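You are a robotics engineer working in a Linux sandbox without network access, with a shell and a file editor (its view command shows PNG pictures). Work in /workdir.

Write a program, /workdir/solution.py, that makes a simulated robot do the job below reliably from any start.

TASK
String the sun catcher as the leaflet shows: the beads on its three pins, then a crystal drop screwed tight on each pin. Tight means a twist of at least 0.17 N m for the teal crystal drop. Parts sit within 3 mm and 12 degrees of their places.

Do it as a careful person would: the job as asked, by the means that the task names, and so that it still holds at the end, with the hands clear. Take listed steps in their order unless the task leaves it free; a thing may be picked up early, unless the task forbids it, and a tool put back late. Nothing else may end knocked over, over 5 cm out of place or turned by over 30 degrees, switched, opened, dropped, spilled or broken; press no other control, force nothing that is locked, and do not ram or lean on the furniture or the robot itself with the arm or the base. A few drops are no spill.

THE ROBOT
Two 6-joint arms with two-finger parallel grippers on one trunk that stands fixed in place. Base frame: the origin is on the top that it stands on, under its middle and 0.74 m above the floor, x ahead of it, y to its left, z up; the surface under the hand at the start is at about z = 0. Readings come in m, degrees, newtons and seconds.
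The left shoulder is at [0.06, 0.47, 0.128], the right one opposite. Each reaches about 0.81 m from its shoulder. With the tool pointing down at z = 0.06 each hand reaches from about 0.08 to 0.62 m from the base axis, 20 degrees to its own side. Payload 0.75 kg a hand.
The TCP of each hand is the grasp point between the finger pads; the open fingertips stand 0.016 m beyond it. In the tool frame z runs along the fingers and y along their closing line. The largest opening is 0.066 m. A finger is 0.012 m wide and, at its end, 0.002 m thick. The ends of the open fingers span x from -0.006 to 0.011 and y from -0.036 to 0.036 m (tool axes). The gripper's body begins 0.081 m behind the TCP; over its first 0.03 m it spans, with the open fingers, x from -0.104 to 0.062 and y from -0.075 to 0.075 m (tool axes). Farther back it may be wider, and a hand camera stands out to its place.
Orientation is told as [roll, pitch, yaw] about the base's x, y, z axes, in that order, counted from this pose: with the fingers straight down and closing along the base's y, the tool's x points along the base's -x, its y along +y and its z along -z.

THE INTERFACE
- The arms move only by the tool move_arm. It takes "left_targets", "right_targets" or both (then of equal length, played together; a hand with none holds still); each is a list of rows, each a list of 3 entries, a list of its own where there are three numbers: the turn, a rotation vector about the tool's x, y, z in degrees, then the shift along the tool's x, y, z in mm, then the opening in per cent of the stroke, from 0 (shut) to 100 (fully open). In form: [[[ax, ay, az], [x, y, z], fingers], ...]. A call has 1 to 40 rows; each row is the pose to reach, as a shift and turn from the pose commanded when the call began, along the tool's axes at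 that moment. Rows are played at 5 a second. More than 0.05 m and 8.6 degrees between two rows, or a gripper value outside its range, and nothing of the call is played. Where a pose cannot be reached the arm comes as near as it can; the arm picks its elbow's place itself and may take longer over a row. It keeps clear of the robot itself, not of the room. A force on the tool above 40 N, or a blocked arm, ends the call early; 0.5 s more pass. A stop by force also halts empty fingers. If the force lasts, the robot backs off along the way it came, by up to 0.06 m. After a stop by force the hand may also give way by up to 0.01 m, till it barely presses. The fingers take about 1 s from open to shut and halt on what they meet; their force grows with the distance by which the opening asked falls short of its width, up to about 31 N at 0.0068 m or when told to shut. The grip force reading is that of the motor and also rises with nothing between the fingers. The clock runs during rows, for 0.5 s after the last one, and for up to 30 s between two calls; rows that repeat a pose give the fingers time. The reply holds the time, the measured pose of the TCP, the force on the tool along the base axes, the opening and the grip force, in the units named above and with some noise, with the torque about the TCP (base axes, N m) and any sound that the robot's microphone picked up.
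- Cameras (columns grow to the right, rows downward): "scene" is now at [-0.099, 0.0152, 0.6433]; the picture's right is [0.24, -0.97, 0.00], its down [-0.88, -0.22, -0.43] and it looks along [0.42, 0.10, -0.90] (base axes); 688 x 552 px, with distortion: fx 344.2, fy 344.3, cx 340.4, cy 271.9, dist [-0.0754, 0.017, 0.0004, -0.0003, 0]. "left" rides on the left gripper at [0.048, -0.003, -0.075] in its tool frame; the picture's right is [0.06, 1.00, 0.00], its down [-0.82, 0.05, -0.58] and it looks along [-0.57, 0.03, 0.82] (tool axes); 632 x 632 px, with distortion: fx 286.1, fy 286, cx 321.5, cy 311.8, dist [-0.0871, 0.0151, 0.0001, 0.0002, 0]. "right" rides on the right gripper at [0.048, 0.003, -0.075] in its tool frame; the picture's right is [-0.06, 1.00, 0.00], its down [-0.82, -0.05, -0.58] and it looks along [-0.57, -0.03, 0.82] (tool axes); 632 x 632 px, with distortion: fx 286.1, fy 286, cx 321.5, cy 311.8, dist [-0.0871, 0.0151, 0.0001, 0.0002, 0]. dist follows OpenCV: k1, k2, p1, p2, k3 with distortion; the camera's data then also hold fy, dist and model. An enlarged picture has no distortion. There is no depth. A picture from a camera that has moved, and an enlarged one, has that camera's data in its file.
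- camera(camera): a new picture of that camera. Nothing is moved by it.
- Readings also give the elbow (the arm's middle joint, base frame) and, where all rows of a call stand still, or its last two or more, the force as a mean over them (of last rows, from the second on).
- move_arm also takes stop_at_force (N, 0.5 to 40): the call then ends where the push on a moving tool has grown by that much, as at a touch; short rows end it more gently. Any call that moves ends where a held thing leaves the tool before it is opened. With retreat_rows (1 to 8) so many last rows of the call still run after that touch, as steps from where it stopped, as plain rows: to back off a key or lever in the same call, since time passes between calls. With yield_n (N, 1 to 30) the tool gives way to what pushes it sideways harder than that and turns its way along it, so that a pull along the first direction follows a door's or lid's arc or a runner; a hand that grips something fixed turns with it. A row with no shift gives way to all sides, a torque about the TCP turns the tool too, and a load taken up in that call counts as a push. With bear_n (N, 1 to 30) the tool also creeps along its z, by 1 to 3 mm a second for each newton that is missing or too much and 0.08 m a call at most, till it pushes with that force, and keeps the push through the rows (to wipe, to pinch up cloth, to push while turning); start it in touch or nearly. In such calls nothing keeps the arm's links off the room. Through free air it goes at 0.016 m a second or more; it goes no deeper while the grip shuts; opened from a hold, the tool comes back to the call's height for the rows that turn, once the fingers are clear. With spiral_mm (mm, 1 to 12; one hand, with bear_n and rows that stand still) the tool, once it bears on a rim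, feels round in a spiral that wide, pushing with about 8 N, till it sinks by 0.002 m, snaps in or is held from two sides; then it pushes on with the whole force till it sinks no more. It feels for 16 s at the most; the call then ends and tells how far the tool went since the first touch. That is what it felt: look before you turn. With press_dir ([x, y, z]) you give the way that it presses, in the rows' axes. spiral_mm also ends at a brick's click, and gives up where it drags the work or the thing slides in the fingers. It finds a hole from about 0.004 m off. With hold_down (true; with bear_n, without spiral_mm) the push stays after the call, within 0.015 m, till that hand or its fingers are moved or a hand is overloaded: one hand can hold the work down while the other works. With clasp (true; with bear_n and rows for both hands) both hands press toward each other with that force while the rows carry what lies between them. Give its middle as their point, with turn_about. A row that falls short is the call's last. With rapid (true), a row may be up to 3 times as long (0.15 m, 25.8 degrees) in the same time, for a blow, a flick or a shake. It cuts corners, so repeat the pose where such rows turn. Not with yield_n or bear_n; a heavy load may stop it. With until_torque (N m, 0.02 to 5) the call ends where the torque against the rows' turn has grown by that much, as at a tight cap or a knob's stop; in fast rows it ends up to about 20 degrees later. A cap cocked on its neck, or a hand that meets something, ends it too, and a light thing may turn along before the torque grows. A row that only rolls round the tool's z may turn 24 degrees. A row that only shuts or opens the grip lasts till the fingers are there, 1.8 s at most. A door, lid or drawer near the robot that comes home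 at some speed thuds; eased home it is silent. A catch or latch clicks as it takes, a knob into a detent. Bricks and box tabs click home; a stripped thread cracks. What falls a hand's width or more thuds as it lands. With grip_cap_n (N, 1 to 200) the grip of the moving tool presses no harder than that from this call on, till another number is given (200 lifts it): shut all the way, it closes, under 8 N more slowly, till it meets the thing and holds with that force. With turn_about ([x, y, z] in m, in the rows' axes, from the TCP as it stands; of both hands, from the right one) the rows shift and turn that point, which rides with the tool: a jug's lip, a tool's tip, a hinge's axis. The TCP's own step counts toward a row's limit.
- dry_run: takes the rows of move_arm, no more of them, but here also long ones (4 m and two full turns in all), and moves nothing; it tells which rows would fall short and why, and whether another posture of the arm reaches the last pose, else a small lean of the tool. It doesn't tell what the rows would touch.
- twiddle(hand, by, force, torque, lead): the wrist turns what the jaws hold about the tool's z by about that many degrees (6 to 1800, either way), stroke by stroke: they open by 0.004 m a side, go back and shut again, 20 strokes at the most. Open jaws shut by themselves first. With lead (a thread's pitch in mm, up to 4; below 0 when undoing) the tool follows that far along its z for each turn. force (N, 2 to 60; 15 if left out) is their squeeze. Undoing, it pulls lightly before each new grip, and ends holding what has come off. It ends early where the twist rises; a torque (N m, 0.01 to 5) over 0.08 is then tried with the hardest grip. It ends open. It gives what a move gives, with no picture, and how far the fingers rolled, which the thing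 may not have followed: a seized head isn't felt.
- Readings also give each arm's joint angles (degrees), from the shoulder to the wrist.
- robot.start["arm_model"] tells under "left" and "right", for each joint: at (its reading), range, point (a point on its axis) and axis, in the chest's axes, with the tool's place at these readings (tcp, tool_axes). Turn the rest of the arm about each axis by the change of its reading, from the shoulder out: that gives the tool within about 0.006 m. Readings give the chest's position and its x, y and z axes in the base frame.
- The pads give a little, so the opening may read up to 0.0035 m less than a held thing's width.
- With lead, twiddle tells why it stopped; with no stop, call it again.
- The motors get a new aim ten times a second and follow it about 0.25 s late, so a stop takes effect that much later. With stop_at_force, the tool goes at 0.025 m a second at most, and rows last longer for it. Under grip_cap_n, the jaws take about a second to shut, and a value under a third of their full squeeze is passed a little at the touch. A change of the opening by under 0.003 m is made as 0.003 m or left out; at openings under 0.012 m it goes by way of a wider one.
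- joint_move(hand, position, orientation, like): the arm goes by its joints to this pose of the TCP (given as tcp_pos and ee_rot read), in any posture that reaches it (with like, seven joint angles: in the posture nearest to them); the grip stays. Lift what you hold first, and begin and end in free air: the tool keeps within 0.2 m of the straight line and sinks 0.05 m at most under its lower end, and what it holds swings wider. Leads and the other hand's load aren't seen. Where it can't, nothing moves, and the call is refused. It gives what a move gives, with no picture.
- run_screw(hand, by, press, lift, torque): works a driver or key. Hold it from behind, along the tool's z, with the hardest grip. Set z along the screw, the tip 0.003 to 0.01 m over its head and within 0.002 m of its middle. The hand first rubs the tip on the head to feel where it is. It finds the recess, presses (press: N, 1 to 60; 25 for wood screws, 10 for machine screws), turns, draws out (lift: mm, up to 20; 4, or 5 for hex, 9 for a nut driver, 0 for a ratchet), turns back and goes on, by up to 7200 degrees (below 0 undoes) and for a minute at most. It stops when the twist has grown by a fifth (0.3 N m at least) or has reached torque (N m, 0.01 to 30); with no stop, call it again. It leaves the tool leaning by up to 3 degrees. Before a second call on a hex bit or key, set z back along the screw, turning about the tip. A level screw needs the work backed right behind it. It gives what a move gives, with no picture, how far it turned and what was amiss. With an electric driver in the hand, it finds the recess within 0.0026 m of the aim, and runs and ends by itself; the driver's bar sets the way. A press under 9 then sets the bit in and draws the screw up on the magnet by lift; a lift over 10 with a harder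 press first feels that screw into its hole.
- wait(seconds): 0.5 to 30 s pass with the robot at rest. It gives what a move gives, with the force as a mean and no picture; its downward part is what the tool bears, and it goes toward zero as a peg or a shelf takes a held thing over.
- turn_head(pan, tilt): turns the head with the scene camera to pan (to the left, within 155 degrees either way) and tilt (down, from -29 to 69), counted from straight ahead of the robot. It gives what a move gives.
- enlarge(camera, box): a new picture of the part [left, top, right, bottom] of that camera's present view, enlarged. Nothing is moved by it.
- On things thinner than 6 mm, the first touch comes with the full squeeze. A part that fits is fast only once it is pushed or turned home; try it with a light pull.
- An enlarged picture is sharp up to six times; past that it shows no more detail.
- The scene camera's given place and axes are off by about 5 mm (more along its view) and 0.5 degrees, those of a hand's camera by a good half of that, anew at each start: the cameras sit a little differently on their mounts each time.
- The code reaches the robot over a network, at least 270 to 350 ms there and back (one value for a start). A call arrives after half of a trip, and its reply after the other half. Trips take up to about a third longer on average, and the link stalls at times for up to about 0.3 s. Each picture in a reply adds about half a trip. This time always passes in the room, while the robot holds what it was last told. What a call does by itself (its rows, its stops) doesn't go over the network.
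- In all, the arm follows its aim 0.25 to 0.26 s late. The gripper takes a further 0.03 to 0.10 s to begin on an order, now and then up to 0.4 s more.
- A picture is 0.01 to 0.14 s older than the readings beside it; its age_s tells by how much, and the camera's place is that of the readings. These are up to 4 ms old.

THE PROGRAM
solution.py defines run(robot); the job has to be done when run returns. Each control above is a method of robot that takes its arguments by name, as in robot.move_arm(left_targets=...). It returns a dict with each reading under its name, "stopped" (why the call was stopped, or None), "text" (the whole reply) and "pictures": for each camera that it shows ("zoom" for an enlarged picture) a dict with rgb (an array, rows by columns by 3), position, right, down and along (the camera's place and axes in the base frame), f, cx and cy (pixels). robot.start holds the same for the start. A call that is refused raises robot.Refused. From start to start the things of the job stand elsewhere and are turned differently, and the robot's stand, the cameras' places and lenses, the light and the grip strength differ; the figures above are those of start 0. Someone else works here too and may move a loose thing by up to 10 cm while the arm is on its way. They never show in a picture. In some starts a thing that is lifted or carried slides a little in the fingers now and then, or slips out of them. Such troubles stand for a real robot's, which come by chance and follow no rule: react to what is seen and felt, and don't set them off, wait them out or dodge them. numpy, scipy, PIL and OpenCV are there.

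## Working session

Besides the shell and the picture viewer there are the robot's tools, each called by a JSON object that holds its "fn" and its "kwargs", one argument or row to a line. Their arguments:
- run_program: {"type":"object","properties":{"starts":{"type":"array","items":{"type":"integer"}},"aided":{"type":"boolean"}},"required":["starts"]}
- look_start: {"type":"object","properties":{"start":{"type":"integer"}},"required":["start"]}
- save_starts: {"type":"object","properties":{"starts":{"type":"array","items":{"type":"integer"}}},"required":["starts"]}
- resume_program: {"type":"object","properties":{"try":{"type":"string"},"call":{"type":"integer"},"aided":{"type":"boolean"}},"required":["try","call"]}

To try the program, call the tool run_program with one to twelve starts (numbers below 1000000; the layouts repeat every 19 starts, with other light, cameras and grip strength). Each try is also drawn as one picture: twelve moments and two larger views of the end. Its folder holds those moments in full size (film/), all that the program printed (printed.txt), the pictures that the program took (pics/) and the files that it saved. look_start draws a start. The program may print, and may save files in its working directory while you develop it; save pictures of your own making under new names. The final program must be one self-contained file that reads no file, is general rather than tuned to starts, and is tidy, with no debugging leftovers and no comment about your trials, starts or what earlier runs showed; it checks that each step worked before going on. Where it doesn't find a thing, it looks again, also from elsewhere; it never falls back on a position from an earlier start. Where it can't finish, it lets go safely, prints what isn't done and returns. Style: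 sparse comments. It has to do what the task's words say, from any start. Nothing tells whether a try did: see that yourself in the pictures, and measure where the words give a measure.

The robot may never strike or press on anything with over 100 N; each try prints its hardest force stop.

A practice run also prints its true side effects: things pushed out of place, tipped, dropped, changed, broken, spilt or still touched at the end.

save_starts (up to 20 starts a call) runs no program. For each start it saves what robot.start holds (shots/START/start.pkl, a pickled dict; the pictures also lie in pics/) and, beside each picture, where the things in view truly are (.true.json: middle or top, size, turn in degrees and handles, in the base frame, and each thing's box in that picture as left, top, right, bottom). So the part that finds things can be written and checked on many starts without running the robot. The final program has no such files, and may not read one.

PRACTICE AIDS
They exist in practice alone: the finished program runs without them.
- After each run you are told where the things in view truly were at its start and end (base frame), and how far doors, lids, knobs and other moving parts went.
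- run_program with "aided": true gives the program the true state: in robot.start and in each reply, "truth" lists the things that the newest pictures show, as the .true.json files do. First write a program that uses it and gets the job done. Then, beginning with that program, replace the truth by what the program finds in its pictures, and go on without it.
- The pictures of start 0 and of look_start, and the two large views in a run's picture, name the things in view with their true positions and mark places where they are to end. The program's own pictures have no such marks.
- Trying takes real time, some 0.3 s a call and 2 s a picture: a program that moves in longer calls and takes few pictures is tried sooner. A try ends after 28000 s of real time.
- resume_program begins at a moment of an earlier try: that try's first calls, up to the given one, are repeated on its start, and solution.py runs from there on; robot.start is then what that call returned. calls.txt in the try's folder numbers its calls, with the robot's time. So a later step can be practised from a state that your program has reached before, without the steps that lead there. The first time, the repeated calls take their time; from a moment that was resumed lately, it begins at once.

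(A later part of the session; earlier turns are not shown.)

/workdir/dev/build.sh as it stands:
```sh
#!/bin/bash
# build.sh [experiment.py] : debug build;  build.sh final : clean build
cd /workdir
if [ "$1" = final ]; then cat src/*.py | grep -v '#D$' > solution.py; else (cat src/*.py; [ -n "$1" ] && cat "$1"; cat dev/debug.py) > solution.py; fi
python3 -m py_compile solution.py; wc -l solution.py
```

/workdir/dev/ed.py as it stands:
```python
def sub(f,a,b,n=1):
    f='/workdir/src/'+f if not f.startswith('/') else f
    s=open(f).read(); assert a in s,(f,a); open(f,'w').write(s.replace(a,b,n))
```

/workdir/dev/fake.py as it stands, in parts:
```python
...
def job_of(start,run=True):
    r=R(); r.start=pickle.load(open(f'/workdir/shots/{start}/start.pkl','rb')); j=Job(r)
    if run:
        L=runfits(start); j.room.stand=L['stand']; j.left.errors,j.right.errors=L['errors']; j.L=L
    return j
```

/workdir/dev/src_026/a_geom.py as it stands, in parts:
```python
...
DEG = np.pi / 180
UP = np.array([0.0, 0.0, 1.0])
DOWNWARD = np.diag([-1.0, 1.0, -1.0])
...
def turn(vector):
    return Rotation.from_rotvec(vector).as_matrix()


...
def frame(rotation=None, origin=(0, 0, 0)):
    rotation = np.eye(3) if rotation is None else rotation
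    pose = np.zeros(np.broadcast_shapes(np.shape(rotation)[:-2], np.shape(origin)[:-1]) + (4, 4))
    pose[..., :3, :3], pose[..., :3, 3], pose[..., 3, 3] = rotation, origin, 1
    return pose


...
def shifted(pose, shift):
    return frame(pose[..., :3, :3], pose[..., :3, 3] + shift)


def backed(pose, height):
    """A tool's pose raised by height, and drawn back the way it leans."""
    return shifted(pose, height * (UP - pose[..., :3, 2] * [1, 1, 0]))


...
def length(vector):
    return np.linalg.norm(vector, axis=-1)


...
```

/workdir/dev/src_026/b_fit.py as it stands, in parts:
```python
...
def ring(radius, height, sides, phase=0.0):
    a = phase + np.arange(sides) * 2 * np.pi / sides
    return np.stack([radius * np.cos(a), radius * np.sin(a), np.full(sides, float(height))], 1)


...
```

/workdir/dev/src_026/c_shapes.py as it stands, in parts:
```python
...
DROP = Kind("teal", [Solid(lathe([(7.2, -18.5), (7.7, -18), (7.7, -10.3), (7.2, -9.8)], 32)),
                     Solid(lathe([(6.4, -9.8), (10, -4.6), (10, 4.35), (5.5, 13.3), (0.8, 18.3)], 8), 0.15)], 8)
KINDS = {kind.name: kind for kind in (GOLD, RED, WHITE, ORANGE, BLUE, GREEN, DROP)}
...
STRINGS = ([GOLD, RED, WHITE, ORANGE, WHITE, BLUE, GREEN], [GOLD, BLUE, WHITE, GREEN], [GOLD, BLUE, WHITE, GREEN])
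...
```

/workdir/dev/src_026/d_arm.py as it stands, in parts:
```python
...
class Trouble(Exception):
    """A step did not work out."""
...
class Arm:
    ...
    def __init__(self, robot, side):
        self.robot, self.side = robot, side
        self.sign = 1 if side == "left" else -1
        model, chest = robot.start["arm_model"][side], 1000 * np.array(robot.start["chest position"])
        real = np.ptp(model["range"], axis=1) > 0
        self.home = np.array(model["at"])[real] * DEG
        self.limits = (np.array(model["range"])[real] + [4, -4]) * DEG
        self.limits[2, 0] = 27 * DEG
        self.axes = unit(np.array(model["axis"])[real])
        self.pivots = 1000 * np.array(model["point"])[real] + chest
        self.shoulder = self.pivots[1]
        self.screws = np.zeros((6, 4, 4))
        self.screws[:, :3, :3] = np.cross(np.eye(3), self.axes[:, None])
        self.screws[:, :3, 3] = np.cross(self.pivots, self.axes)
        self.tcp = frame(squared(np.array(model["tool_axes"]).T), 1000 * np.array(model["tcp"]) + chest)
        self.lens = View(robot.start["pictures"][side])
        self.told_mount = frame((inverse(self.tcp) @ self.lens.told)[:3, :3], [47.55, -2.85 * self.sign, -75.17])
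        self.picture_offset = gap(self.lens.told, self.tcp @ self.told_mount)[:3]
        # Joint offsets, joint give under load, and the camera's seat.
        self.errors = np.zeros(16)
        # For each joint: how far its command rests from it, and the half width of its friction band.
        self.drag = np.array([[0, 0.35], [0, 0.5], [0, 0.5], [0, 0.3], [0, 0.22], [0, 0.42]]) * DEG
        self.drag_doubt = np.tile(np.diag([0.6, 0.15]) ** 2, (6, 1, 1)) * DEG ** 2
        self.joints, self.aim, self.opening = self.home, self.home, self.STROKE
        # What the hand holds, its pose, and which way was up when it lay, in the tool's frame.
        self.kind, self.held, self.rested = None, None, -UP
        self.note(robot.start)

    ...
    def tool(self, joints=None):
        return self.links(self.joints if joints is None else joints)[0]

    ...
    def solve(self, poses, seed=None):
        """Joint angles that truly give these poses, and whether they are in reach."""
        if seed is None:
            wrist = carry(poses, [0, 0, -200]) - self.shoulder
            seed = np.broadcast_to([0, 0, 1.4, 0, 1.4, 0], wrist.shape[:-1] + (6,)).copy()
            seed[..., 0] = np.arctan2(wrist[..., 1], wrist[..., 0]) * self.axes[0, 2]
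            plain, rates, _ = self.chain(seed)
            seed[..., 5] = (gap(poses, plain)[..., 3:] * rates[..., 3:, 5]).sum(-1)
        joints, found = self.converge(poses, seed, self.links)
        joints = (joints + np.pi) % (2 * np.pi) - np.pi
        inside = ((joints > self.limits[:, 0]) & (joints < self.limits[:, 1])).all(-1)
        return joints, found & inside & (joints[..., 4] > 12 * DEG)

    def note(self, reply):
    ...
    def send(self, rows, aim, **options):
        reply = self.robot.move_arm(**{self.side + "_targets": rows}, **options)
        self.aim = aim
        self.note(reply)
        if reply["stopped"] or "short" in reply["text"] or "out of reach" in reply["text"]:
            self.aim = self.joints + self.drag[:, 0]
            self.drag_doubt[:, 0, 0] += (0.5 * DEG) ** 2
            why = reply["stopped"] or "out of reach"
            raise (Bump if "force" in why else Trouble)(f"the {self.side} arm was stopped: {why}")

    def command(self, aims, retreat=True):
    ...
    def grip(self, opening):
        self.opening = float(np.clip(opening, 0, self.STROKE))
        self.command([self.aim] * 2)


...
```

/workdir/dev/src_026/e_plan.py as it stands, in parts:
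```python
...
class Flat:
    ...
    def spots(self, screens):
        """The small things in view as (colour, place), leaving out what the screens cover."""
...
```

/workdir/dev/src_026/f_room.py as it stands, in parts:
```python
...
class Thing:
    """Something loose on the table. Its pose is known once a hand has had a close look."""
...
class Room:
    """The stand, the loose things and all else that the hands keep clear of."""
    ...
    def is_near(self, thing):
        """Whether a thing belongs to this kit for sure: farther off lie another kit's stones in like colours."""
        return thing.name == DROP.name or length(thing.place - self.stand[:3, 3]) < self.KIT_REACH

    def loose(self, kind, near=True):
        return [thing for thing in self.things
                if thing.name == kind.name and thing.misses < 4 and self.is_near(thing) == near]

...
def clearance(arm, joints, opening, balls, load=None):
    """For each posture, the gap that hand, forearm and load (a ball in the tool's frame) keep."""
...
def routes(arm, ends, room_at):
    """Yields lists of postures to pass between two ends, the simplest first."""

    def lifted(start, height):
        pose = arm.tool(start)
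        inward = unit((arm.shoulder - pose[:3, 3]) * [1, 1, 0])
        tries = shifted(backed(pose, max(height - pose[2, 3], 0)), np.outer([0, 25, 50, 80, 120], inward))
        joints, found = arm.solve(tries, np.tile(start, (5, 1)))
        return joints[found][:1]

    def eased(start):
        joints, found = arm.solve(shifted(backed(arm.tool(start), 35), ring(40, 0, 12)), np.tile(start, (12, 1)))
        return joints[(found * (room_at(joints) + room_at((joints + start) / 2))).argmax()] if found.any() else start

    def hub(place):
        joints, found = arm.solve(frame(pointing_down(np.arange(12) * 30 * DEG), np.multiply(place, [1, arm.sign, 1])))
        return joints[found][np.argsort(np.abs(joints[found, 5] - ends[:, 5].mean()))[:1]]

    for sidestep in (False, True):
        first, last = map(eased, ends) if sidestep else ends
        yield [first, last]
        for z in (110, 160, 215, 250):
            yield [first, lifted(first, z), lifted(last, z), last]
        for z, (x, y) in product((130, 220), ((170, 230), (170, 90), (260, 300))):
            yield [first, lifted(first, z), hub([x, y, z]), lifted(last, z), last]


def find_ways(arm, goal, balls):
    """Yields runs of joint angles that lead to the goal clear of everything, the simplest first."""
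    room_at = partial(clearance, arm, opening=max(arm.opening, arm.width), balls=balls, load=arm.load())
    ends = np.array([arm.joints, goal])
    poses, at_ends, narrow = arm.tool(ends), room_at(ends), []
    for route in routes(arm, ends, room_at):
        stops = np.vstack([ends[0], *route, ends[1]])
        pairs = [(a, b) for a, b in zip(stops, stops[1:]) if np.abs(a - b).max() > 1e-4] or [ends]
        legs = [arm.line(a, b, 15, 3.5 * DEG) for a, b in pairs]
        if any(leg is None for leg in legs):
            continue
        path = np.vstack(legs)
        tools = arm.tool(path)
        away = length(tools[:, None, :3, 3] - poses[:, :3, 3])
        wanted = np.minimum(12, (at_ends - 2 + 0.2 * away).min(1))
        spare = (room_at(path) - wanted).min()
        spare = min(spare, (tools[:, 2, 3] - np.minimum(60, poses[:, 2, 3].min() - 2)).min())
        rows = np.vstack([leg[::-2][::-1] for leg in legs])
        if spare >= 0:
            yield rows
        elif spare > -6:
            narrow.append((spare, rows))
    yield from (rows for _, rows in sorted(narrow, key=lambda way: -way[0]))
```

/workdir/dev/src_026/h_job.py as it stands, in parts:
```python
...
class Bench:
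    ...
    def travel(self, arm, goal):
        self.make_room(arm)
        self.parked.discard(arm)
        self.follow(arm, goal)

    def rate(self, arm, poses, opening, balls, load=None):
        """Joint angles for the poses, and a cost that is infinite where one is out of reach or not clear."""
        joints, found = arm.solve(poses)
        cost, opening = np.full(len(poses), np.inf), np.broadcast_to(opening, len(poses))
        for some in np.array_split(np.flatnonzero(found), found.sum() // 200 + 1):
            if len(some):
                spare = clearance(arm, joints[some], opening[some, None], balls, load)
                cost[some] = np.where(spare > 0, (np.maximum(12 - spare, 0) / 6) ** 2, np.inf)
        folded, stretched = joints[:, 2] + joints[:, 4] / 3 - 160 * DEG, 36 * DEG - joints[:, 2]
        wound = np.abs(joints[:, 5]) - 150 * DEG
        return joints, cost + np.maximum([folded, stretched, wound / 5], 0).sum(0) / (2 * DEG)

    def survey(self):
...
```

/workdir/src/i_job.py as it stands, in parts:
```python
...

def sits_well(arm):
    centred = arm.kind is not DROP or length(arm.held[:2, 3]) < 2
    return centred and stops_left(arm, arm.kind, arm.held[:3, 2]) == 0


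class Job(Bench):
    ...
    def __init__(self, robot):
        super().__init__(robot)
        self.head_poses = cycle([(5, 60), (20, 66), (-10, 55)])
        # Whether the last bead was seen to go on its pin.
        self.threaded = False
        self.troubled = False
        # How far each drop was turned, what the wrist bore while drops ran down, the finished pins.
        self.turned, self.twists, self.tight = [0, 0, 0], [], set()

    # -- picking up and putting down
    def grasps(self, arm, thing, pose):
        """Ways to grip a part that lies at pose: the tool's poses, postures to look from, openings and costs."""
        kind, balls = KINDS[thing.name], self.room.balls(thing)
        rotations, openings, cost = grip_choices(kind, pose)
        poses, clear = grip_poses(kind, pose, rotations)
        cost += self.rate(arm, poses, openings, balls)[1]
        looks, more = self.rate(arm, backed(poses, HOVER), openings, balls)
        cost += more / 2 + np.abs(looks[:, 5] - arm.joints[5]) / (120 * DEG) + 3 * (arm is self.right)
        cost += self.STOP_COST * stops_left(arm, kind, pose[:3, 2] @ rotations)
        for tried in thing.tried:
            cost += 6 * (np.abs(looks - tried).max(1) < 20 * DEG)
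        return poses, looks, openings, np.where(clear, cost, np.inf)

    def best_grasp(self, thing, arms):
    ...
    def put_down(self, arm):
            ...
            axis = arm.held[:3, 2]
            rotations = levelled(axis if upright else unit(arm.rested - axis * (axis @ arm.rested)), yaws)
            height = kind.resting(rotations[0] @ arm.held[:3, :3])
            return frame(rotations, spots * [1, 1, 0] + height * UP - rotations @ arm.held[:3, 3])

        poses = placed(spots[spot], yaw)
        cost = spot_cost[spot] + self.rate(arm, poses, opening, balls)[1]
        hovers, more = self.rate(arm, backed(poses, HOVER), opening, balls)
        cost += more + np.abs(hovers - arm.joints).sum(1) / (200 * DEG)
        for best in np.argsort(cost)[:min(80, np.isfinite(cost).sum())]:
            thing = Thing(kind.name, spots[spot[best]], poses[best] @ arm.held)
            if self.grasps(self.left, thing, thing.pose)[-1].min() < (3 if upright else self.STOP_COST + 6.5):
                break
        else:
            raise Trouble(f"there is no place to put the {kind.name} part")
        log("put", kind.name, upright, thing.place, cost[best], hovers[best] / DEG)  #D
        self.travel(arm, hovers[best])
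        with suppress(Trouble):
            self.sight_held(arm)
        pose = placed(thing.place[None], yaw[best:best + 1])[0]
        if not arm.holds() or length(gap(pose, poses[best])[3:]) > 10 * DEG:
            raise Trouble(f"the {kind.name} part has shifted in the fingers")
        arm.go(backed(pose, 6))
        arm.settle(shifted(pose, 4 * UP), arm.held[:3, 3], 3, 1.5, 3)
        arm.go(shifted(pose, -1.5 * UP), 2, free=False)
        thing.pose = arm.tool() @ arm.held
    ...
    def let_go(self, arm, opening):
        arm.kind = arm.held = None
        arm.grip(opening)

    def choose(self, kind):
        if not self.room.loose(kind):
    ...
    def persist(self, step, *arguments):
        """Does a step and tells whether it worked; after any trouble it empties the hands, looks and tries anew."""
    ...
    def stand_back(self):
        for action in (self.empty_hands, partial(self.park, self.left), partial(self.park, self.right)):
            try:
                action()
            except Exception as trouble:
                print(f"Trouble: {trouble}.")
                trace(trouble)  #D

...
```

```bash
cd /workdir; cat src/c_shapes.py; cat dev/debug.py; cat > dev/t_stuck2.py <<'E'
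from fake import *
np.set_printoptions(precision=1,suppress=True,linewidth=170)
j=job_of(1913,False); l=j.left
j.room.stand=frame(turn(UP*1.5*DEG),[283.5,59,0]); j.room.strung=[list(STRINGS[0]),list(STRINGS[1])+[DROP],list(STRINGS[2])+[DROP]]
j.room.things=[Thing('teal',np.array([47,-73,10.])),Thing('purple',np.array([235,-66,9.]))]
l.opening=l.width=36
balls=j.room.balls()
goal=l.solve(frame(DOWNWARD,[250,480,230]))[0]
for q in ([74.7,39.4,75.6,43.7,69.9,-104.5],[74.7,39.8,75.2,42.1,70.,76.5]):
  for d in (0,22):
    a=np.array(q)*DEG; a=l.solve(backed(l.tool(a),-d),a)[0]; l.joints=a
    print(d,l.tool(a)[:3,3],clearance(l,a[None],36,balls),clearance(l,a[None],36,j.room.balls(j.room.things[0])),len(list(find_ways(l,goal,balls))))
    for b in (10,20,40,60,80,120,160,200):
        q2,ok=l.solve(backed(l.tool(a),b),a); print('  ',b,ok,q2/DEG,clearance(l,q2[None],36,balls))
E
cd dev; python3 t_stuck2.py
```

```text
# ---------------------------------------------------------------- the kit

class Kind:
    """A kind of part. Its frame lies in its middle, with z along the hole."""

    def __init__(self, name, solids, facets=0):
        self.name, self.solids, self.facets = name, solids, facets
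        self.points = np.concatenate([solid.points for solid in solids])
        self.half = -self.points[:, 2].min()
        self.width = 2 * length(self.points[:, :2]).max()
        self.bulk = length(self.points).max()

    def resting(self, rotation):
        """The height of its middle when it lies on the table like this."""
        return -(self.points @ rotation[2]).min()


def bead(name, profile, mouth, facets=0):
    both = [(r, -z) for r, z in profile if z > 0] + profile
    solid = Solid(lathe(both, facets or 36), 0.2 if facets else 0.75)
    for sign in (1, -1):
        solid.bored(mouth[0], sign * mouth[1], facets or 24, bool(facets))
    return Kind(name, [solid], facets)


def arc(radius, half):
    return [(radius * np.cos(a), radius * np.sin(a)) for a in np.linspace(0, np.arcsin(half / radius), 7)]


GOLD = bead("gold", [(8, 3.8), (7.3, 4.5), (6, 5)], (2.36, 4.3))
RED = bead("red", arc(10.42, 8.5), (2.3, 8))
WHITE = bead("white", arc(9.5, 7.5), (2.32, 6.8))
ORANGE = bead("orange", [(12, 4.5), (7, 9.5)], (3.1, 9.5), 12)
BLUE = bead("blue", [(8.42, 0), (7.66, 7.8), (6, 10)], (2.17, 9.2))
GREEN = bead("green", [(9, 4.5), (6, 7.5)], (3.1, 7.5), 12)
DROP = Kind("teal", [Solid(lathe([(7.2, -18.5), (7.7, -18), (7.7, -10.3), (7.2, -9.8)], 32)),
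                     Solid(lathe([(6.4, -9.8), (10, -4.6), (10, 4.35), (5.5, 13.3), (0.8, 18.3)], 8), 0.15)], 8)
KINDS = {kind.name: kind for kind in (GOLD, RED, WHITE, ORANGE, BLUE, GREEN, DROP)}

BAR_TOP = 45.9
PIN_NAMES = ("middle", "left", "right")
TIPS = np.array([[0, 0, 163.3], [0, 55, 112.2], [0, -55, 112.2]])
STRINGS = ([GOLD, RED, WHITE, ORANGE, WHITE, BLUE, GREEN], [GOLD, BLUE, WHITE, GREEN], [GOLD, BLUE, WHITE, GREEN])
STAND = [Solid(block([-34.7, -79.7, 1.6], [34.7, 79.7, 14], 1.3)),
         Solid(block([-3.9, -69.7, 38.5], [3.9, 69.7, BAR_TOP], 0.4))]
STAND += [Solid(lathe([(1.4, BAR_TOP - 0.3), (1.4, z - 1), (0.9, z)], 16) + [x, y, 0]) for x, y, z in TIPS]
CLAMPS = [Solid(block([-16, y - 17.7, 13], [16, y + 17.7, 41])) for y in (-45, 45)]

FINGERTIP = np.array([3.0, 0, 16])
FINGER = np.array([[-2.05, -0.1, 16], [8.05, -0.1, 16], [-2.05, 1.9, 16], [8.05, 1.9, 16],
                   [-25.5, 6.4, -48], [29.7, 6.4, -48], [-25.5, 23.9, -48], [24, 22, -48],
                   [-24, 9, -66], [24, 9, -66], [-24, 26, -66], [24, 26, -66]])
FINGER_PLANES = Solid(FINGER).planes
HAND_BOXES = np.array([[[-27, -75, -100], [27, 75, -66]], [[26, -12, -92], [62, 12, -68]],
                       [[-106, -23, -132], [-58, 23, -88]], [[-60, -25, -150], [24, 25, -98]],
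                       [[-42, -42, -235], [42, 42, -140]]], float)

import pickle,time as _time
np.set_printoptions(suppress=True,linewidth=250,precision=1)
_N=[0]; _FITS=[]
def log(*a): print(*[round(float(x),2) if isinstance(x,(float,np.floating)) else x for x in a])
def trace(e):
    import traceback
    if not isinstance(e,Trouble): print(traceback.format_exc()[-1200:])
def show(tag,view,fit,solids,guess):
    _N[0]+=1; im=view.rgb[:,:,::-1].copy()
    def dot(p,c): cv2.circle(im,(int(p[0]*16),int(p[1]*16)),14,c,-1,cv2.LINE_AA,4)
    if fit is not None and hasattr(fit,'edges'):
        P,_,_,good,_=fit.edges
        for p,g in list(zip(view.project(carry(fit.pose,P)),good))[::2]: dot(p,(0,255,0) if g else (0,0,255))
        g=gap(fit.pose,guess); txt='%d %s sh %.2f rim %.2f m %.2f n %d'%(_N[0],tag,fit.share,fit.rim_share,fit.merit,fit.count); print('  #',txt,g[:3],g[3:]/DEG)
    else:
        for p in edge_points(view,solids,guess,8)[1]: dot(p,(255,0,255))
        txt='%d %s none'%(_N[0],tag); print('  #',txt)
    cv2.putText(im,txt,(4,24),0,0.8,(0,255,255),2); cv2.imwrite('fit%03d.jpg'%_N[0],im)
    _FITS.append(dict(n=_N[0],tag=tag,pic=_NP[0],guess=guess,pose=None if fit is None else fit.pose,joints=getattr(view,'joints',None),widths=[a.width for a in _JOB[0].arms],errors=[a.errors.copy() for a in _JOB[0].arms],strung=[[k.name for k in s] for s in _JOB[0].room.strung]))
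_NP=[0]; _tp=take_picture
def take_picture(*a,**k):
    _NP[0]+=1; return _tp(*a,**k)
_JOB=[None]; _ji=Job.__init__
def _init(s,robot): _JOB[0]=s; _ji(s,robot)
Job.__init__=_init
_run=run
def run(robot):
    try: _run(robot)
    except Exception:
        import traceback; print(traceback.format_exc()[-1500:])
    j=_JOB[0]; pickle.dump(dict(fits=_FITS,stand=j.room.stand,errors=[a.errors for a in j.arms],head=j.calibration.head_errors),open('log.pkl','wb')); print(' '*2500)

class _V:
    def rays(self, pixels):
        bent = (np.asarray(pixels, float) - self.centre) / self.focal
        flat = bent.copy()
        for _ in range(12):
            flat += bent - self._bend(flat)
        return np.concatenate([flat, np.ones_like(flat[..., :1])], -1)

View.rays=_V.rays
0 [ 70.3 -59.2  43.2] [4.4] [10.8] 21
   10 True [  74.    38.5   75.2   43.2   71.3 -104. ] [14.6]
   20 True [  73.2   37.7   74.6   42.8   72.8 -103.6] [18.4]
   40 True [  71.8   36.2   73.3   42.    75.8 -102.6] [26.5]
   60 True [  70.3   34.9   71.5   41.4   79.  -101.6] [34.1]
   80 True [  68.8   33.9   69.2   40.8   82.4 -100.6] [41.8]
   120 True [ 65.9  32.9  63.2  40.2  89.6 -98.2] [53.1]
   160 True [ 63.1  33.5  54.6  40.2  97.6 -95.2] [72.4]
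   200 True [ 60.2  36.5  41.7  41.5 106.9 -90.7] [95.8]
22 [ 56.7 -63.5  21.2] [-10.3] [2.4] 21
   10 True [  75.6   40.5   76.    44.3   68.2 -105. ] [-9.8]
   20 True [  74.8   39.6   75.7   43.8   69.6 -104.6] [2.]
   40 True [  73.4   37.8   74.8   42.9   72.5 -103.7] [17.6]
   60 True [  71.9   36.3   73.4   42.1   75.5 -102.7] [25.8]
   80 True [  70.5   35.    71.7   41.4   78.7 -101.7] [33.4]
   120 True [ 67.5  33.3  66.8  40.4  85.5 -99.5] [49.6]
   160 True [ 64.6  33.   59.7  40.1  93.1 -96.9] [59.5]
   200 True [ 61.8  34.4  49.6  40.6 101.5 -93.4] [80.4]
0 [ 74.  -57.9  38.2] [2.9] [10.6] 6
   10 True [74.  38.9 74.7 41.7 71.4 76.9] [14.1]
   20 True [73.3 38.1 74.2 41.3 72.9 77.4] [20.5]
   40 True [71.9 36.6 72.8 40.5 75.9 78.3] [10.1]
   60 True [70.5 35.4 71.  39.9 79.1 79.3] [-1.8]
   80 True [69.  34.4 68.7 39.3 82.5 80.3] [0.8]
   120 True [66.2 33.5 62.6 38.7 89.7 82.6] [15.1]
   160 True [63.5 34.1 54.  38.8 97.7 85.5] [41.]
   200 True [ 60.7  37.1  40.8  40.1 107.2  89.8] [82.1]
22 [ 60.7 -61.9  16.2] [-10.5] [2.8] 0
   10 True [75.5 40.9 75.6 42.6 68.3 76. ] [-11.1]
   20 True [74.8 40.  75.3 42.2 69.7 76.4] [0.6]
   40 True [73.4 38.3 74.3 41.3 72.6 77.3] [18.7]
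   60 True [72.  36.8 72.9 40.6 75.6 78.2] [12.]
   80 True [70.6 35.5 71.2 39.9 78.8 79.2] [-1.5]
   120 True [67.8 33.8 66.2 39.  85.6 81.3] [3.4]
   160 True [65.  33.5 59.1 38.6 93.2 83.8] [27.1]
   200 True [ 62.2  35.   48.8  39.2 101.7  87.1] [58.4]
```

```bash
cd /workdir; python3 - <<'E'
import cv2,numpy as np
d='runs/029_start1913/pics/'
ims=[cv2.resize(cv2.imread(d+f),(420,420)) for f in ('994_left.png','1001_left.png','1015_left.png','1020_left.png')]
cv2.imwrite('view/a.png',np.vstack([np.hstack(ims[:2]),np.hstack(ims[2:])]))
E
cat dev/t_dry7.py
```

```text
exec(open('/workdir/dev/t_dry.py').read().split("if __name__")[0])
import sys
D,why=load(); L=[];S=[];Qs=[];L2=[];S2=[]
for a,p,Q,first in D:
    if p or first is None or first<3: continue
    s=a.shoulder; B=inverse(frame(None,s*[1,1,0]))
    for q,l,z in (((Q[first]+Q[first-1])/2,L,S),(Q[first-3],L2,S2)):
        T,_,P=a.links(q); l.append(B@T); z.append(carry(B,P))
    Qs.append(Q[first])
T,P,T2,P2,Qs=map(np.array,(L,S,L2,S2,Qs))
def caps(x,a,b):
    d=(b-a)[:,None]; o=x-a[:,None]; t=np.clip((o*d).sum(-1)/(d*d).sum(-1),0,1); return length(o-t[...,None]*d)
def gaps(v,T,P):
    B=v[4:].reshape(-1,4); B=np.vstack([B,B*[1,-1,1,1]]); x=carry(T,B[:,:3]); o=np.zeros((len(T),3))
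    return np.stack([caps(x,o+v[0]*UP,o+v[1]*UP)-v[2],caps(x,P[:,1],P[:,2])-v[3]],1)-B[:,3]
rng=np.random.default_rng(int(sys.argv[1]))
for K in (2,4,6):
    best=None
    for k in range(6):
        c=np.c_[rng.normal(0,25,K),rng.uniform(0,50,K),np.linspace(0,-170,K),rng.uniform(10,40,K)]
        v0=np.r_[0,rng.uniform(60,140),rng.uniform(80,100),40,c.ravel()]
        f=lambda v:np.r_[gaps(v,T,P).min((1,2)),np.minimum(gaps(v,T2,P2).min((1,2))-6,0),0.01*(v-v0)]
        r=least_squares(f,v0,loss='soft_l1',f_scale=2,max_nfev=80)
        if best is None or r.cost<best.cost: best=r
    v=best.x; g=gaps(v,T,P); m=g.min((1,2)); print(K,round(best.cost),v[:4].round(),'\n',v[4:].reshape(-1,4).round().tolist()); print(np.percentile(m,[0,1,5,25,50,75,95,99,100]).round(1)); w=g.reshape(len(g),-1).argmin(1); print(np.bincount(w,minlength=4*K).reshape(2,2,K).sum(1).tolist())
```

View /workdir/view/a.png

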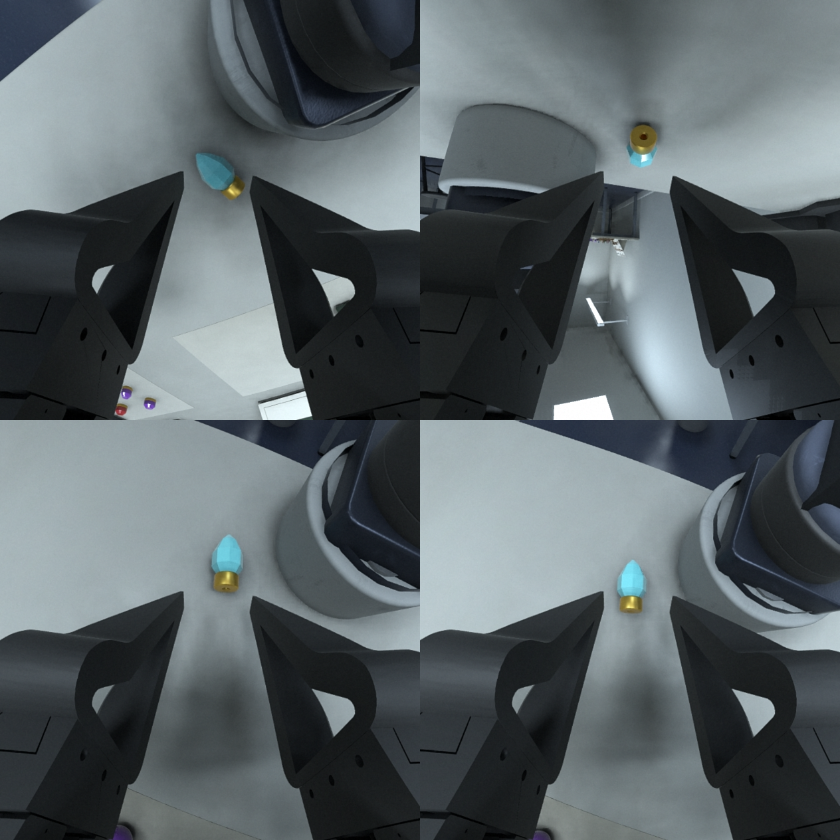

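```bash
cd /workdir
cp -r src dev/src_029; cat src/a_geom.py | sed -n 1,100p; python3 - <<'E'
import sys; sys.path.insert(0,'/workdir/dev')
from ed import sub
sub('d_arm.py','''        self.limits[2, 0] = 27 * DEG
''','''        # A straight elbow or wrist is kept away from.
        self.limits[[2, 4], 0] = 25 * DEG, 7 * DEG
''')
sub('d_arm.py','''        inside = ((joints > self.limits[:, 0]) & (joints < self.limits[:, 1])).all(-1)
        return joints, found & inside & (joints[..., 4] > 12 * DEG)
''','''        return joints, found & (self.leeway(joints) > np.minimum(0, self.leeway(self.joints) - 0.5 * DEG)).all(-1)

    def leeway(self, joints):
        """How far each joint is from its nearer limit."""
        return np.minimum(joints - self.limits[:, 0], self.limits[:, 1] - joints)
''')
sub('d_arm.py','''            why = reply["stopped"] or "out of reach"
''','''            why = reply["stopped"] or "out of reach"
            log("STOP", reply["text"][-420:], self.tool()[:3, 3], self.joints / DEG, aim / DEG)  #D
''')
sub('h_job.py','''        joints, found = arm.solve(poses)
        cost, opening''','''        joints, found = arm.solve(poses)
        found &= (arm.leeway(joints) > np.array([2, 2, 2, 2, 5, 0]) * DEG).all(1)
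        cost, opening''')
sub('h_job.py','''        wound = np.abs(joints[:, 5]) - 150 * DEG
        return joints, cost + np.maximum([folded, stretched, wound / 5], 0).sum(0) / (2 * DEG)
''','''        straight, wound = 20 * DEG - joints[:, 4], np.abs(joints[:, 5]) - 150 * DEG
        return joints, cost + np.maximum([folded, stretched, straight, wound / 5], 0).sum(0) / (2 * DEG)
''')
sub('e_plan.py','''    def eased(start):
        joints, found = arm.solve(shifted(backed(arm.tool(start), 35), ring(40, 0, 12)), np.tile(start, (12, 1)))
        return joints[(found * (room_at(joints) + room_at((joints + start) / 2))).argmax()] if found.any() else start
''','''    def eased(start):
        pose, aside = arm.tool(start), np.vstack([np.zeros(3), ring(40, 0, 12)])
        tries = shifted(pose, np.vstack([aside - 35 * pose[:3, 2], aside + 35 * UP]))
        joints, found = arm.solve(tries, np.tile(start, (len(tries), 1)))
        room = sum(np.minimum(room_at(start + share * (joints - start)), 20) / share for share in (0.2, 0.5, 1))
        return joints[found][room[found].argmax()] if found.any() else start
''')
sub('e_plan.py','''    for sidestep in (False, True):
        first, last = map(eased, ends) if sidestep else ends
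        yield [first, last]
        for z in (110, 160, 215, 250):
            yield [first, lifted(first, z), lifted(last, z), last]
        for z, (x, y) in product((130, 220), ((170, 230), (170, 90), (260, 300))):
            yield [first, lifted(first, z), hub([x, y, z]), lifted(last, z), last]
''','''    out, back = [ends[0]], [ends[1]]
    for _ in range(4):
        yield out + back
        for z in (110, 160, 215, 250):
            yield out + [lifted(out[-1], z), lifted(back[0], z)] + back
        for z, (x, y) in product((130, 220), ((170, 230), (170, 90), (260, 300))):
            yield out + [lifted(out[-1], z), hub([x, y, z]), lifted(back[0], z)] + back
        out, back = out + [eased(out[-1])], [eased(back[0])] + back
''')
sub('e_plan.py','''        stops = np.vstack([ends[0], *route, ends[1]])
''','''        stops = np.vstack(route)
''')
sub('e_plan.py','''"""Yields lists of postures to pass between two ends, the simplest first."""''','''"""Yields lists of postures from one end to the other, the simplest first, then with steps out of tight spots."""''')
sub('i_job.py','''        self.troubled = False
        # How far''','''        self.troubled = False
        # Postures from which the held part could not be put down.
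        self.awkward = []
        # How far''')
sub('i_job.py','''        for tried in thing.tried:
            cost += 6 * (np.abs(looks - tried).max(1) < 20 * DEG)
        return poses, looks, openings, np.where(clear, cost, np.inf)
''','''        return poses, looks, openings, np.where(clear, cost + repeat_cost(looks, thing.tried), np.inf)
''')
sub('i_job.py','''def sits_well(arm):
''','''def repeat_cost(postures, tried):
    return 6 * sum(np.abs(postures - other).max(1) < 20 * DEG for other in tried)


def sits_well(arm):
''')
sub('i_job.py','''        cost += more + np.abs(hovers - arm.joints).sum(1) / (200 * DEG)
''','''        cost += more + np.abs(hovers - arm.joints).sum(1) / (200 * DEG) + repeat_cost(hovers, self.awkward)
''')
sub('i_job.py','''        self.travel(arm, hovers[best])
        with suppress''','''        self.awkward.append(hovers[best])
        self.travel(arm, hovers[best])
        with suppress''')
sub('i_job.py','''        arm.kind = arm.held = None
        arm.grip(opening)
''','''        arm.kind = arm.held = None
        self.awkward = []
        arm.grip(opening)
''')
E
cd dev; python3 t_stuck2.py | grep -v '^  '
```

```text
"""Strings the sun catcher. Lengths are in mm, angles in radians unless named otherwise."""
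import re
from contextlib import suppress
from functools import partial
from itertools import cycle, product

import cv2
import numpy as np
from scipy.linalg import block_diag
from scipy.optimize import least_squares
from scipy.spatial import ConvexHull
from scipy.spatial.transform import Rotation

DEG = np.pi / 180
UP = np.array([0.0, 0.0, 1.0])
DOWNWARD = np.diag([-1.0, 1.0, -1.0])


# ---------------------------------------------------------------- geometry

def turn(vector):
    return Rotation.from_rotvec(vector).as_matrix()


def turn_of(matrix):
    return Rotation.from_matrix(matrix).as_rotvec()


def frame(rotation=None, origin=(0, 0, 0)):
    rotation = np.eye(3) if rotation is None else rotation
    pose = np.zeros(np.broadcast_shapes(np.shape(rotation)[:-2], np.shape(origin)[:-1]) + (4, 4))
    pose[..., :3, :3], pose[..., :3, 3], pose[..., 3, 3] = rotation, origin, 1
    return pose


def inverse(pose):
    return np.linalg.inv(pose)


def carry(pose, points):
    points = np.asarray(points, float)
    if points.ndim == 1:
        return pose[..., :3, :3] @ points + pose[..., :3, 3]
    return points @ np.swapaxes(pose[..., :3, :3], -1, -2) + pose[..., None, :3, 3]


def shifted(pose, shift):
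    return frame(pose[..., :3, :3], pose[..., :3, 3] + shift)


def backed(pose, height):
    """A tool's pose raised by height, and drawn back the way it leans."""
    return shifted(pose, height * (UP - pose[..., :3, 2] * [1, 1, 0]))


def nudged(pose, step):
    return frame(turn(step[..., 3:]) @ pose[..., :3, :3], pose[..., :3, 3] + step[..., :3])


def gap(pose, other):
    """The step that nudges other to pose."""
    rotation = pose[..., :3, :3] @ np.swapaxes(other[..., :3, :3], -1, -2)
    return np.concatenate([pose[..., :3, 3] - other[..., :3, 3], turn_of(rotation)], -1)


def length(vector):
    return np.linalg.norm(vector, axis=-1)


def unit(vector):
    return vector / np.linalg.norm(vector, axis=-1, keepdims=True)


def angle(a, b):
    return np.arctan2(np.linalg.norm(np.cross(a, b)), np.dot(a, b))


def swing(a, b):
    """The least rotation that takes direction a to direction b."""
    axis = np.cross(a, b)
    if np.linalg.norm(axis) < 1e-9:
        axis = np.cross(a, [0.3, 0.5, 0.8])
    return turn(unit(axis) * angle(a, b))


def squared(matrix):
    u, _, v = np.linalg.svd(np.asarray(matrix, float))
    return u @ v


def pointing_down(yaw, lean=0.0, cant=0.0):
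    """Tool orientation; a positive lean tips the hand's camera side toward the table."""
    angles = np.stack(np.broadcast_arrays(yaw, cant, -np.asarray(lean)), -1)
    return Rotation.from_euler("ZXY", angles).as_matrix() @ DOWNWARD


def spread(along, across, axis):
    """A covariance with one deviation along the axis and another across it."""
    part = np.outer(axis, axis) / np.dot(axis, axis)
    return along ** 2 * part + across ** 2 * (np.eye(3) - part)
0 [ 70.3 -59.2  43.2] [4.4] [10.8] 21
22 [ 56.7 -63.5  21.2] [-10.3] [2.4] 21
0 [ 74.  -57.9  38.2] [2.9] [10.6] 6
22 [ 60.7 -61.9  16.2] [-10.5] [2.8] 0Traceback (most recent call last):
  File "<stdin>", line 28, in <module>
  File "/workdir/dev/ed.py", line 3, in sub
    s=open(f).read(); assert a in s,(f,a); open(f,'w').write(s.replace(a,b,n))
                             ^^^^^^
AssertionError: ('/workdir/src/e_plan.py', '    def eased(start):\n        joints, found = arm.solve(shifted(backed(arm.tool(start), 35), ring(40, 0, 12)), np.tile(start, (12, 1)))\n        return joints[(found * (room_at(joints) + room_at((joints + start) / 2))).argmax()] if found.any() else start\n')
```

```bash
cd /workdir; python3 - <<'E'
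import sys; sys.path.insert(0,'/workdir/dev')
from ed import sub
sub('f_room.py','''    def eased(start):
        joints, found = arm.solve(shifted(backed(arm.tool(start), 35), ring(40, 0, 12)), np.tile(start, (12, 1)))
        return joints[(found * (room_at(joints) + room_at((joints + start) / 2))).argmax()] if found.any() else start
''','''    def eased(start):
        pose, aside = arm.tool(start), np.vstack([np.zeros(3), ring(40, 0, 12)])
        tries = np.vstack([shifted(backed(pose, 35), aside), shifted(pose, aside + 35 * UP)])
        joints, found = arm.solve(tries, np.tile(start, (len(tries), 1)))
        room = sum(np.minimum(room_at(start + share * (joints - start)), 20) / share for share in (0.2, 0.5, 1))
        return joints[found][room[found].argmax()] if found.any() else start
''')
sub('f_room.py','''    for sidestep in (False, True):
        first, last = map(eased, ends) if sidestep else ends
        yield [first, last]
        for z in (110, 160, 215, 250):
            yield [first, lifted(first, z), lifted(last, z), last]
        for z, (x, y) in product((130, 220), ((170, 230), (170, 90), (260, 300))):
            yield [first, lifted(first, z), hub([x, y, z]), lifted(last, z), last]
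''','''    out, back = [ends[0]], [ends[1]]
    for _ in range(4):
        yield out + back
        for z in (110, 160, 215, 250):
            yield out + [lifted(out[-1], z), lifted(back[0], z)] + back
        for z, (x, y) in product((130, 220), ((170, 230), (170, 90), (260, 300))):
            yield out + [lifted(out[-1], z), hub([x, y, z]), lifted(back[0], z)] + back
        out, back = out + [eased(out[-1])], [eased(back[0])] + back
''')
sub('f_room.py','''        stops = np.vstack([ends[0], *route, ends[1]])
''','''        stops = np.vstack(route)
''')
sub('f_room.py','''"""Yields lists of postures to pass between two ends, the simplest first."""''','''"""Yields lists of postures from one end to the other: the simplest first, then with steps out of tight spots."""''')
sub('i_job.py','''        self.troubled = False
        # How far''','''        self.troubled = False
        # Postures from which the held part could not be put down.
        self.awkward = []
        # How far''')
sub('i_job.py','''        for tried in thing.tried:
            cost += 6 * (np.abs(looks - tried).max(1) < 20 * DEG)
        return poses, looks, openings, np.where(clear, cost, np.inf)
''','''        return poses, looks, openings, np.where(clear, cost + repeat_cost(looks, thing.tried), np.inf)
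''')
sub('i_job.py','''def sits_well(arm):
''','''def repeat_cost(postures, tried):
    return 6 * sum(np.abs(postures - other).max(1) < 20 * DEG for other in tried)


def sits_well(arm):
''')
sub('i_job.py','''        cost += more + np.abs(hovers - arm.joints).sum(1) / (200 * DEG)
''','''        cost += more + np.abs(hovers - arm.joints).sum(1) / (200 * DEG) + repeat_cost(hovers, self.awkward)
''')
sub('i_job.py','''        self.travel(arm, hovers[best])
        with suppress''','''        self.awkward.append(hovers[best])
        self.travel(arm, hovers[best])
        with suppress''')
sub('i_job.py','''        arm.kind = arm.held = None
        arm.grip(opening)
''','''        arm.kind = arm.held = None
        self.awkward = []
        arm.grip(opening)
''')
E
cd dev; time python3 t_stuck2.py | grep -v '^  '; cat t_feas2.py; cat exp13.py
```

```text
0 [ 70.3 -59.2  43.2] [4.4] [10.8] 43
22 [ 56.7 -63.5  21.2] [-10.3] [2.4] 42
0 [ 74.  -57.9  38.2] [2.9] [10.6] 20
22 [ 60.7 -61.9  16.2] [-10.5] [2.8] 21
src=open('/workdir/dev/t_feas.py').read().split("if __name__")[0]; exec(src)
ims=[]
for s in range(19):
    job,T=world(s); v=View(job.robot.start['pictures']['scene']); fl=Flat(v,v.told)
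    spots=fl.spots(job.room.screens()); out=[]
    for n,p in spots:
        if n in('teal','purple','black') and p[1]>job.room.stand[1,3]-390 and p[0]<590 and all(length(p-t.place)>20 for t in job.room.things): job.room.things.append(Thing(n,p))
    for t in job.room.things:
        if t.name=='teal' and t.pose is None:
            cs=[]
            for h in range(0,360,60):
                pose=frame(turn(UP*h*DEG)@turn([0,90*DEG,0]),[*t.place[:2],10])
                cs.append(min(job.grasps(a,t,pose)[2].min() for a in job.arms))
            out.append('(%.0f,%.0f) %s'%(*t.place[:2],' '.join('%.0f'%c for c in cs)))
    print(s,job.room.stand[:2,3].round(),'; '.join(out))
    if s in (0,5,10,12,13,16,17,15):
        cells=np.stack(np.indices((620,1040)),-1); P=fl.place(cells); P[...,2]=0
        im=sample(v.rgb,v.project(carry(inverse(v.told),P)))[::-1,::-1,::-1].copy()
        c=lambda p:(int(1039-(p[1]+700)/1.25),int(619-(p[0]+90)/1.25))
        for f in job.room.feet: cv2.line(im,c(f[0]),c(f[1]),(0,0,255),2)
        for t in job.room.things: cv2.circle(im,c(t.place),14,(0,255,0),1)
        im=im[:400,:560].copy(); cv2.putText(im,str(s),(3,20),0,0.7,(0,0,255),2); ims.append(cv2.resize(im,(400,286)))
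mont(ims,4,'/workdir/view/b.png')

def run(robot):
    job=Job(robot); job.persist(job.prepare); arm=job.left; arm.grip(66); out=[]
    for pos,tgt in (([60,190,110],[0,0,60]),([170,150,130],[0,0,60]),([20,200,170],[0,0,130])):
        yaw,lean,cant=grid(np.arange(24)*15*DEG,np.array([-45,-30,-15,0,15,30,45])*DEG,np.array([-20,0,20])*DEG)
        R=pointing_down(yaw,lean,cant); P=frame(R,np.array(pos)-R@arm.mount()[:3,3]+40*UP); q,c=job.rate(arm,P,66,job.room.balls()+[0,0,0,15])
        cam=P@arm.mount(); s=unit(carry(inverse(cam),np.array(tgt,float))); want=unit(np.array([0,-0.5,1]))
        c=np.where(c<2,length(s-want),np.inf); b=c.argmin(); print(pos,c[b],s[b])
        try: job.travel(arm,q[b])
        except Trouble as e: print(e); continue
        v=arm.look(); out.append((v.rgb,v.focal,v.centre,v.dist,arm.camera(v.joints)))
    pickle.dump(out,open('pole.pkl','wb')); job.stand_back()
real	0m4.176s
user	0m4.218s
sys	0m0.124s
```

```bash
cd /workdir; cat > dev/exp14.py <<'E'

_balls=Room.balls
def _full(self,spared=None,pin=None):
    keep=self.strung; self.strung=[list(STRINGS[0]),list(STRINGS[1])+[DROP],list(STRINGS[2])+[DROP]]
    try: return _balls(self,spared,pin)
    finally: self.strung=keep
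_T=[None]
def _choose(self,kind):
    c=[t for t in self.room.loose(kind) if length(t.place-_T[0])<115]
    if not c: raise Trouble('target lost')
    return min(c,key=lambda t:length(t.place-_T[0]))
_pd=Job.put_down
def _put(self,arm):
    t=_pd(self,arm); _T[0]=t.place; return t
def run(robot):
    job=Job(robot); job.persist(job.prepare); Job.choose=_choose; Job.put_down=_put
    things=[t for t in job.room.things if t.name in KINDS and job.room.is_near(t) and (t.name=='teal' or length(t.place[:2])<125 or length((t.place-job.left.shoulder)[:2])<180)]
    things.sort(key=lambda t:length(t.place[:2])); res=[]
    for name,place in [(t.name,t.place.copy()) for t in things]:
        Room.balls=_full if name=='teal' else _balls
        _T[0]=place; t0=job.left.time; print('TARGET',name,place)
        ok=job.persist(job.fetch,KINDS[name]); ok2=job.persist(job.empty_hands)
        res.append('RES %s %.0f,%.0f %s %s %.0fs'%(name,*place[:2],ok,ok2,job.left.time-t0))
    job.stand_back(); print('\n'.join(res))
E
dev/build.sh dev/exp14.py
```

```text
1929 solution.py
```

{"fn": "run_program", "kwargs": {
  "starts": [1913,1918]
}}

```text
start 1913: the program ran to its end; ended at 464 s after 280 calls; force stops 0; side effects: none; picture: runs/031_start1913/film.png
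truly, at the start (base frame, m): gold spacer bead middle [0.493, 0.362, 0.005], turned -50.0 degrees; blue barrel bead middle [0.202, 0.154, 0.01], turned -165.0 degrees; white pearl bead middle [0.076, -0.026, 0.008], turned 14.0 degrees; green faceted bead middle [0.124, -0.061, 0.008], turned 101.0 degrees; gold spacer bead middle [0.19, 0.115, 0.005], turned -1.0 degrees; red round bead middle [0.211, -0.019, 0.009], turned -55.0 degrees; white pearl bead middle [0.135, -0.16, 0.008], turned 65.0 degrees; orange faceted bead middle [0.447, 0.289, 0.01], turned 5.0 degrees; white pearl bead middle [0.411, 0.015, 0.008], turned -7.0 degrees; blue barrel bead middle [0.151, -0.01, 0.01], turned 93.0 degrees; green faceted bead middle [0.109, 0.119, 0.008], turned 134.0 degrees; gold spacer bead middle [0.252, 0.388, 0.005], turned -159.0 degrees; blue barrel bead middle [0.157, -0.114, 0.01], turned 120.0 degrees; white pearl bead middle [0.213, -0.122, 0.008], turned 156.0 degrees; green faceted bead middle [0.242, 0.285, 0.008], turned -45.0 degrees; teal crystal drop middle [0.047, -0.073, 0.01], turned 20.0 degrees
truly, at the end (base frame, m): gold spacer bead middle [0.493, 0.362, 0.005], turned -50.0 degrees; blue barrel bead middle [0.202, 0.154, 0.01], turned -165.0 degrees; white pearl bead middle [0.104, 0.03, 0.008], turned -1.0 degrees; green faceted bead middle [0.124, -0.061, 0.008], turned 101.0 degrees; gold spacer bead middle [0.19, 0.115, 0.005], turned -1.0 degrees; red round bead middle [0.211, -0.019, 0.009], turned -55.0 degrees; white pearl bead middle [0.135, -0.16, 0.008], turned 65.0 degrees; orange faceted bead middle [0.447, 0.289, 0.01], turned 5.0 degrees; white pearl bead middle [0.411, 0.015, 0.008], turned -7.0 degrees; blue barrel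 bead middle [0.151, -0.01, 0.01], turned 93.0 degrees; green faceted bead middle [0.109, 0.119, 0.008], turned 134.0 degrees; gold spacer bead middle [0.252, 0.388, 0.005], turned -159.0 degrees; blue barrel bead middle [0.157, -0.114, 0.01], turned 120.0 degrees; white pearl bead middle [0.213, -0.122, 0.008], turned 156.0 degrees; green faceted bead middle [0.242, 0.285, 0.008], turned -45.0 degrees; teal crystal drop middle [0.102, 0.209, 0.019], turned 171.0 degrees

start 1918: the program ran to its end; ended at 434 s after 276 calls; force stops 0; side effects: none; picture: runs/031_start1918/film.png
truly, at the start (base frame, m): gold spacer bead middle [0.08, 0.242, 0.005], turned -169.0 degrees; blue barrel bead middle [0.296, 0.302, 0.01], turned 51.0 degrees; white pearl bead middle [0.269, -0.131, 0.008], turned -91.0 degrees; green faceted bead middle [0.237, 0.295, 0.008], turned -61.0 degrees; gold spacer bead middle [0.152, -0.159, 0.005], turned -39.0 degrees; red round bead middle [0.397, 0.427, 0.009], turned 106.0 degrees; white pearl bead middle [0.388, -0.082, 0.008], turned 164.0 degrees; orange faceted bead middle [0.311, 0.382, 0.01], turned -144.0 degrees; white pearl bead middle [0.281, -0.015, 0.008], turned 127.0 degrees; blue barrel bead middle [0.38, 0.207, 0.01], turned -95.0 degrees; green faceted bead middle [0.163, 0.25, 0.008], turned 113.0 degrees; gold spacer bead middle [0.161, 0.344, 0.005], turned -93.0 degrees; blue barrel bead middle [0.167, 0.151, 0.01], turned -32.0 degrees; white pearl bead middle [0.107, 0.156, 0.008], turned 100.0 degrees; green faceted bead middle [0.077, 0.326, 0.008], turned -88.0 degrees; teal crystal drop middle [0.425, -0.029, 0.01], turned 38.0 degrees
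truly, at the end (base frame, m): gold spacer bead middle [0.08, 0.242, 0.005], turned -169.0 degrees; blue barrel bead middle [0.296, 0.302, 0.01], turned 51.0 degrees; white pearl bead middle [0.269, -0.131, 0.008], turned -91.0 degrees; green faceted bead middle [0.237, 0.295, 0.008], turned -61.0 degrees; gold spacer bead middle [0.152, -0.159, 0.005], turned -39.0 degrees; red round bead middle [0.397, 0.427, 0.009], turned 106.0 degrees; white pearl bead middle [0.388, -0.082, 0.008], turned 164.0 degrees; orange faceted bead middle [0.311, 0.382, 0.01], turned -144.0 degrees; white pearl bead middle [0.281, -0.015, 0.008], turned 127.0 degrees; blue barrel bead middle [0.38, 0.207, 0.01], turned -95.0 degrees; green faceted bead middle [0.163, 0.25, 0.008], turned 113.0 degrees; gold spacer bead middle [0.186, 0.303, 0.005], turned -123.0 degrees; blue barrel bead middle [0.167, 0.151, 0.01], turned -32.0 degrees; white pearl bead middle [0.107, 0.156, 0.008], turned 100.0 degrees; green faceted bead middle [0.127, 0.063, 0.008], turned -88.0 degrees; teal crystal drop middle [0.158, -0.027, 0.019], turned -44.0 degrees
```

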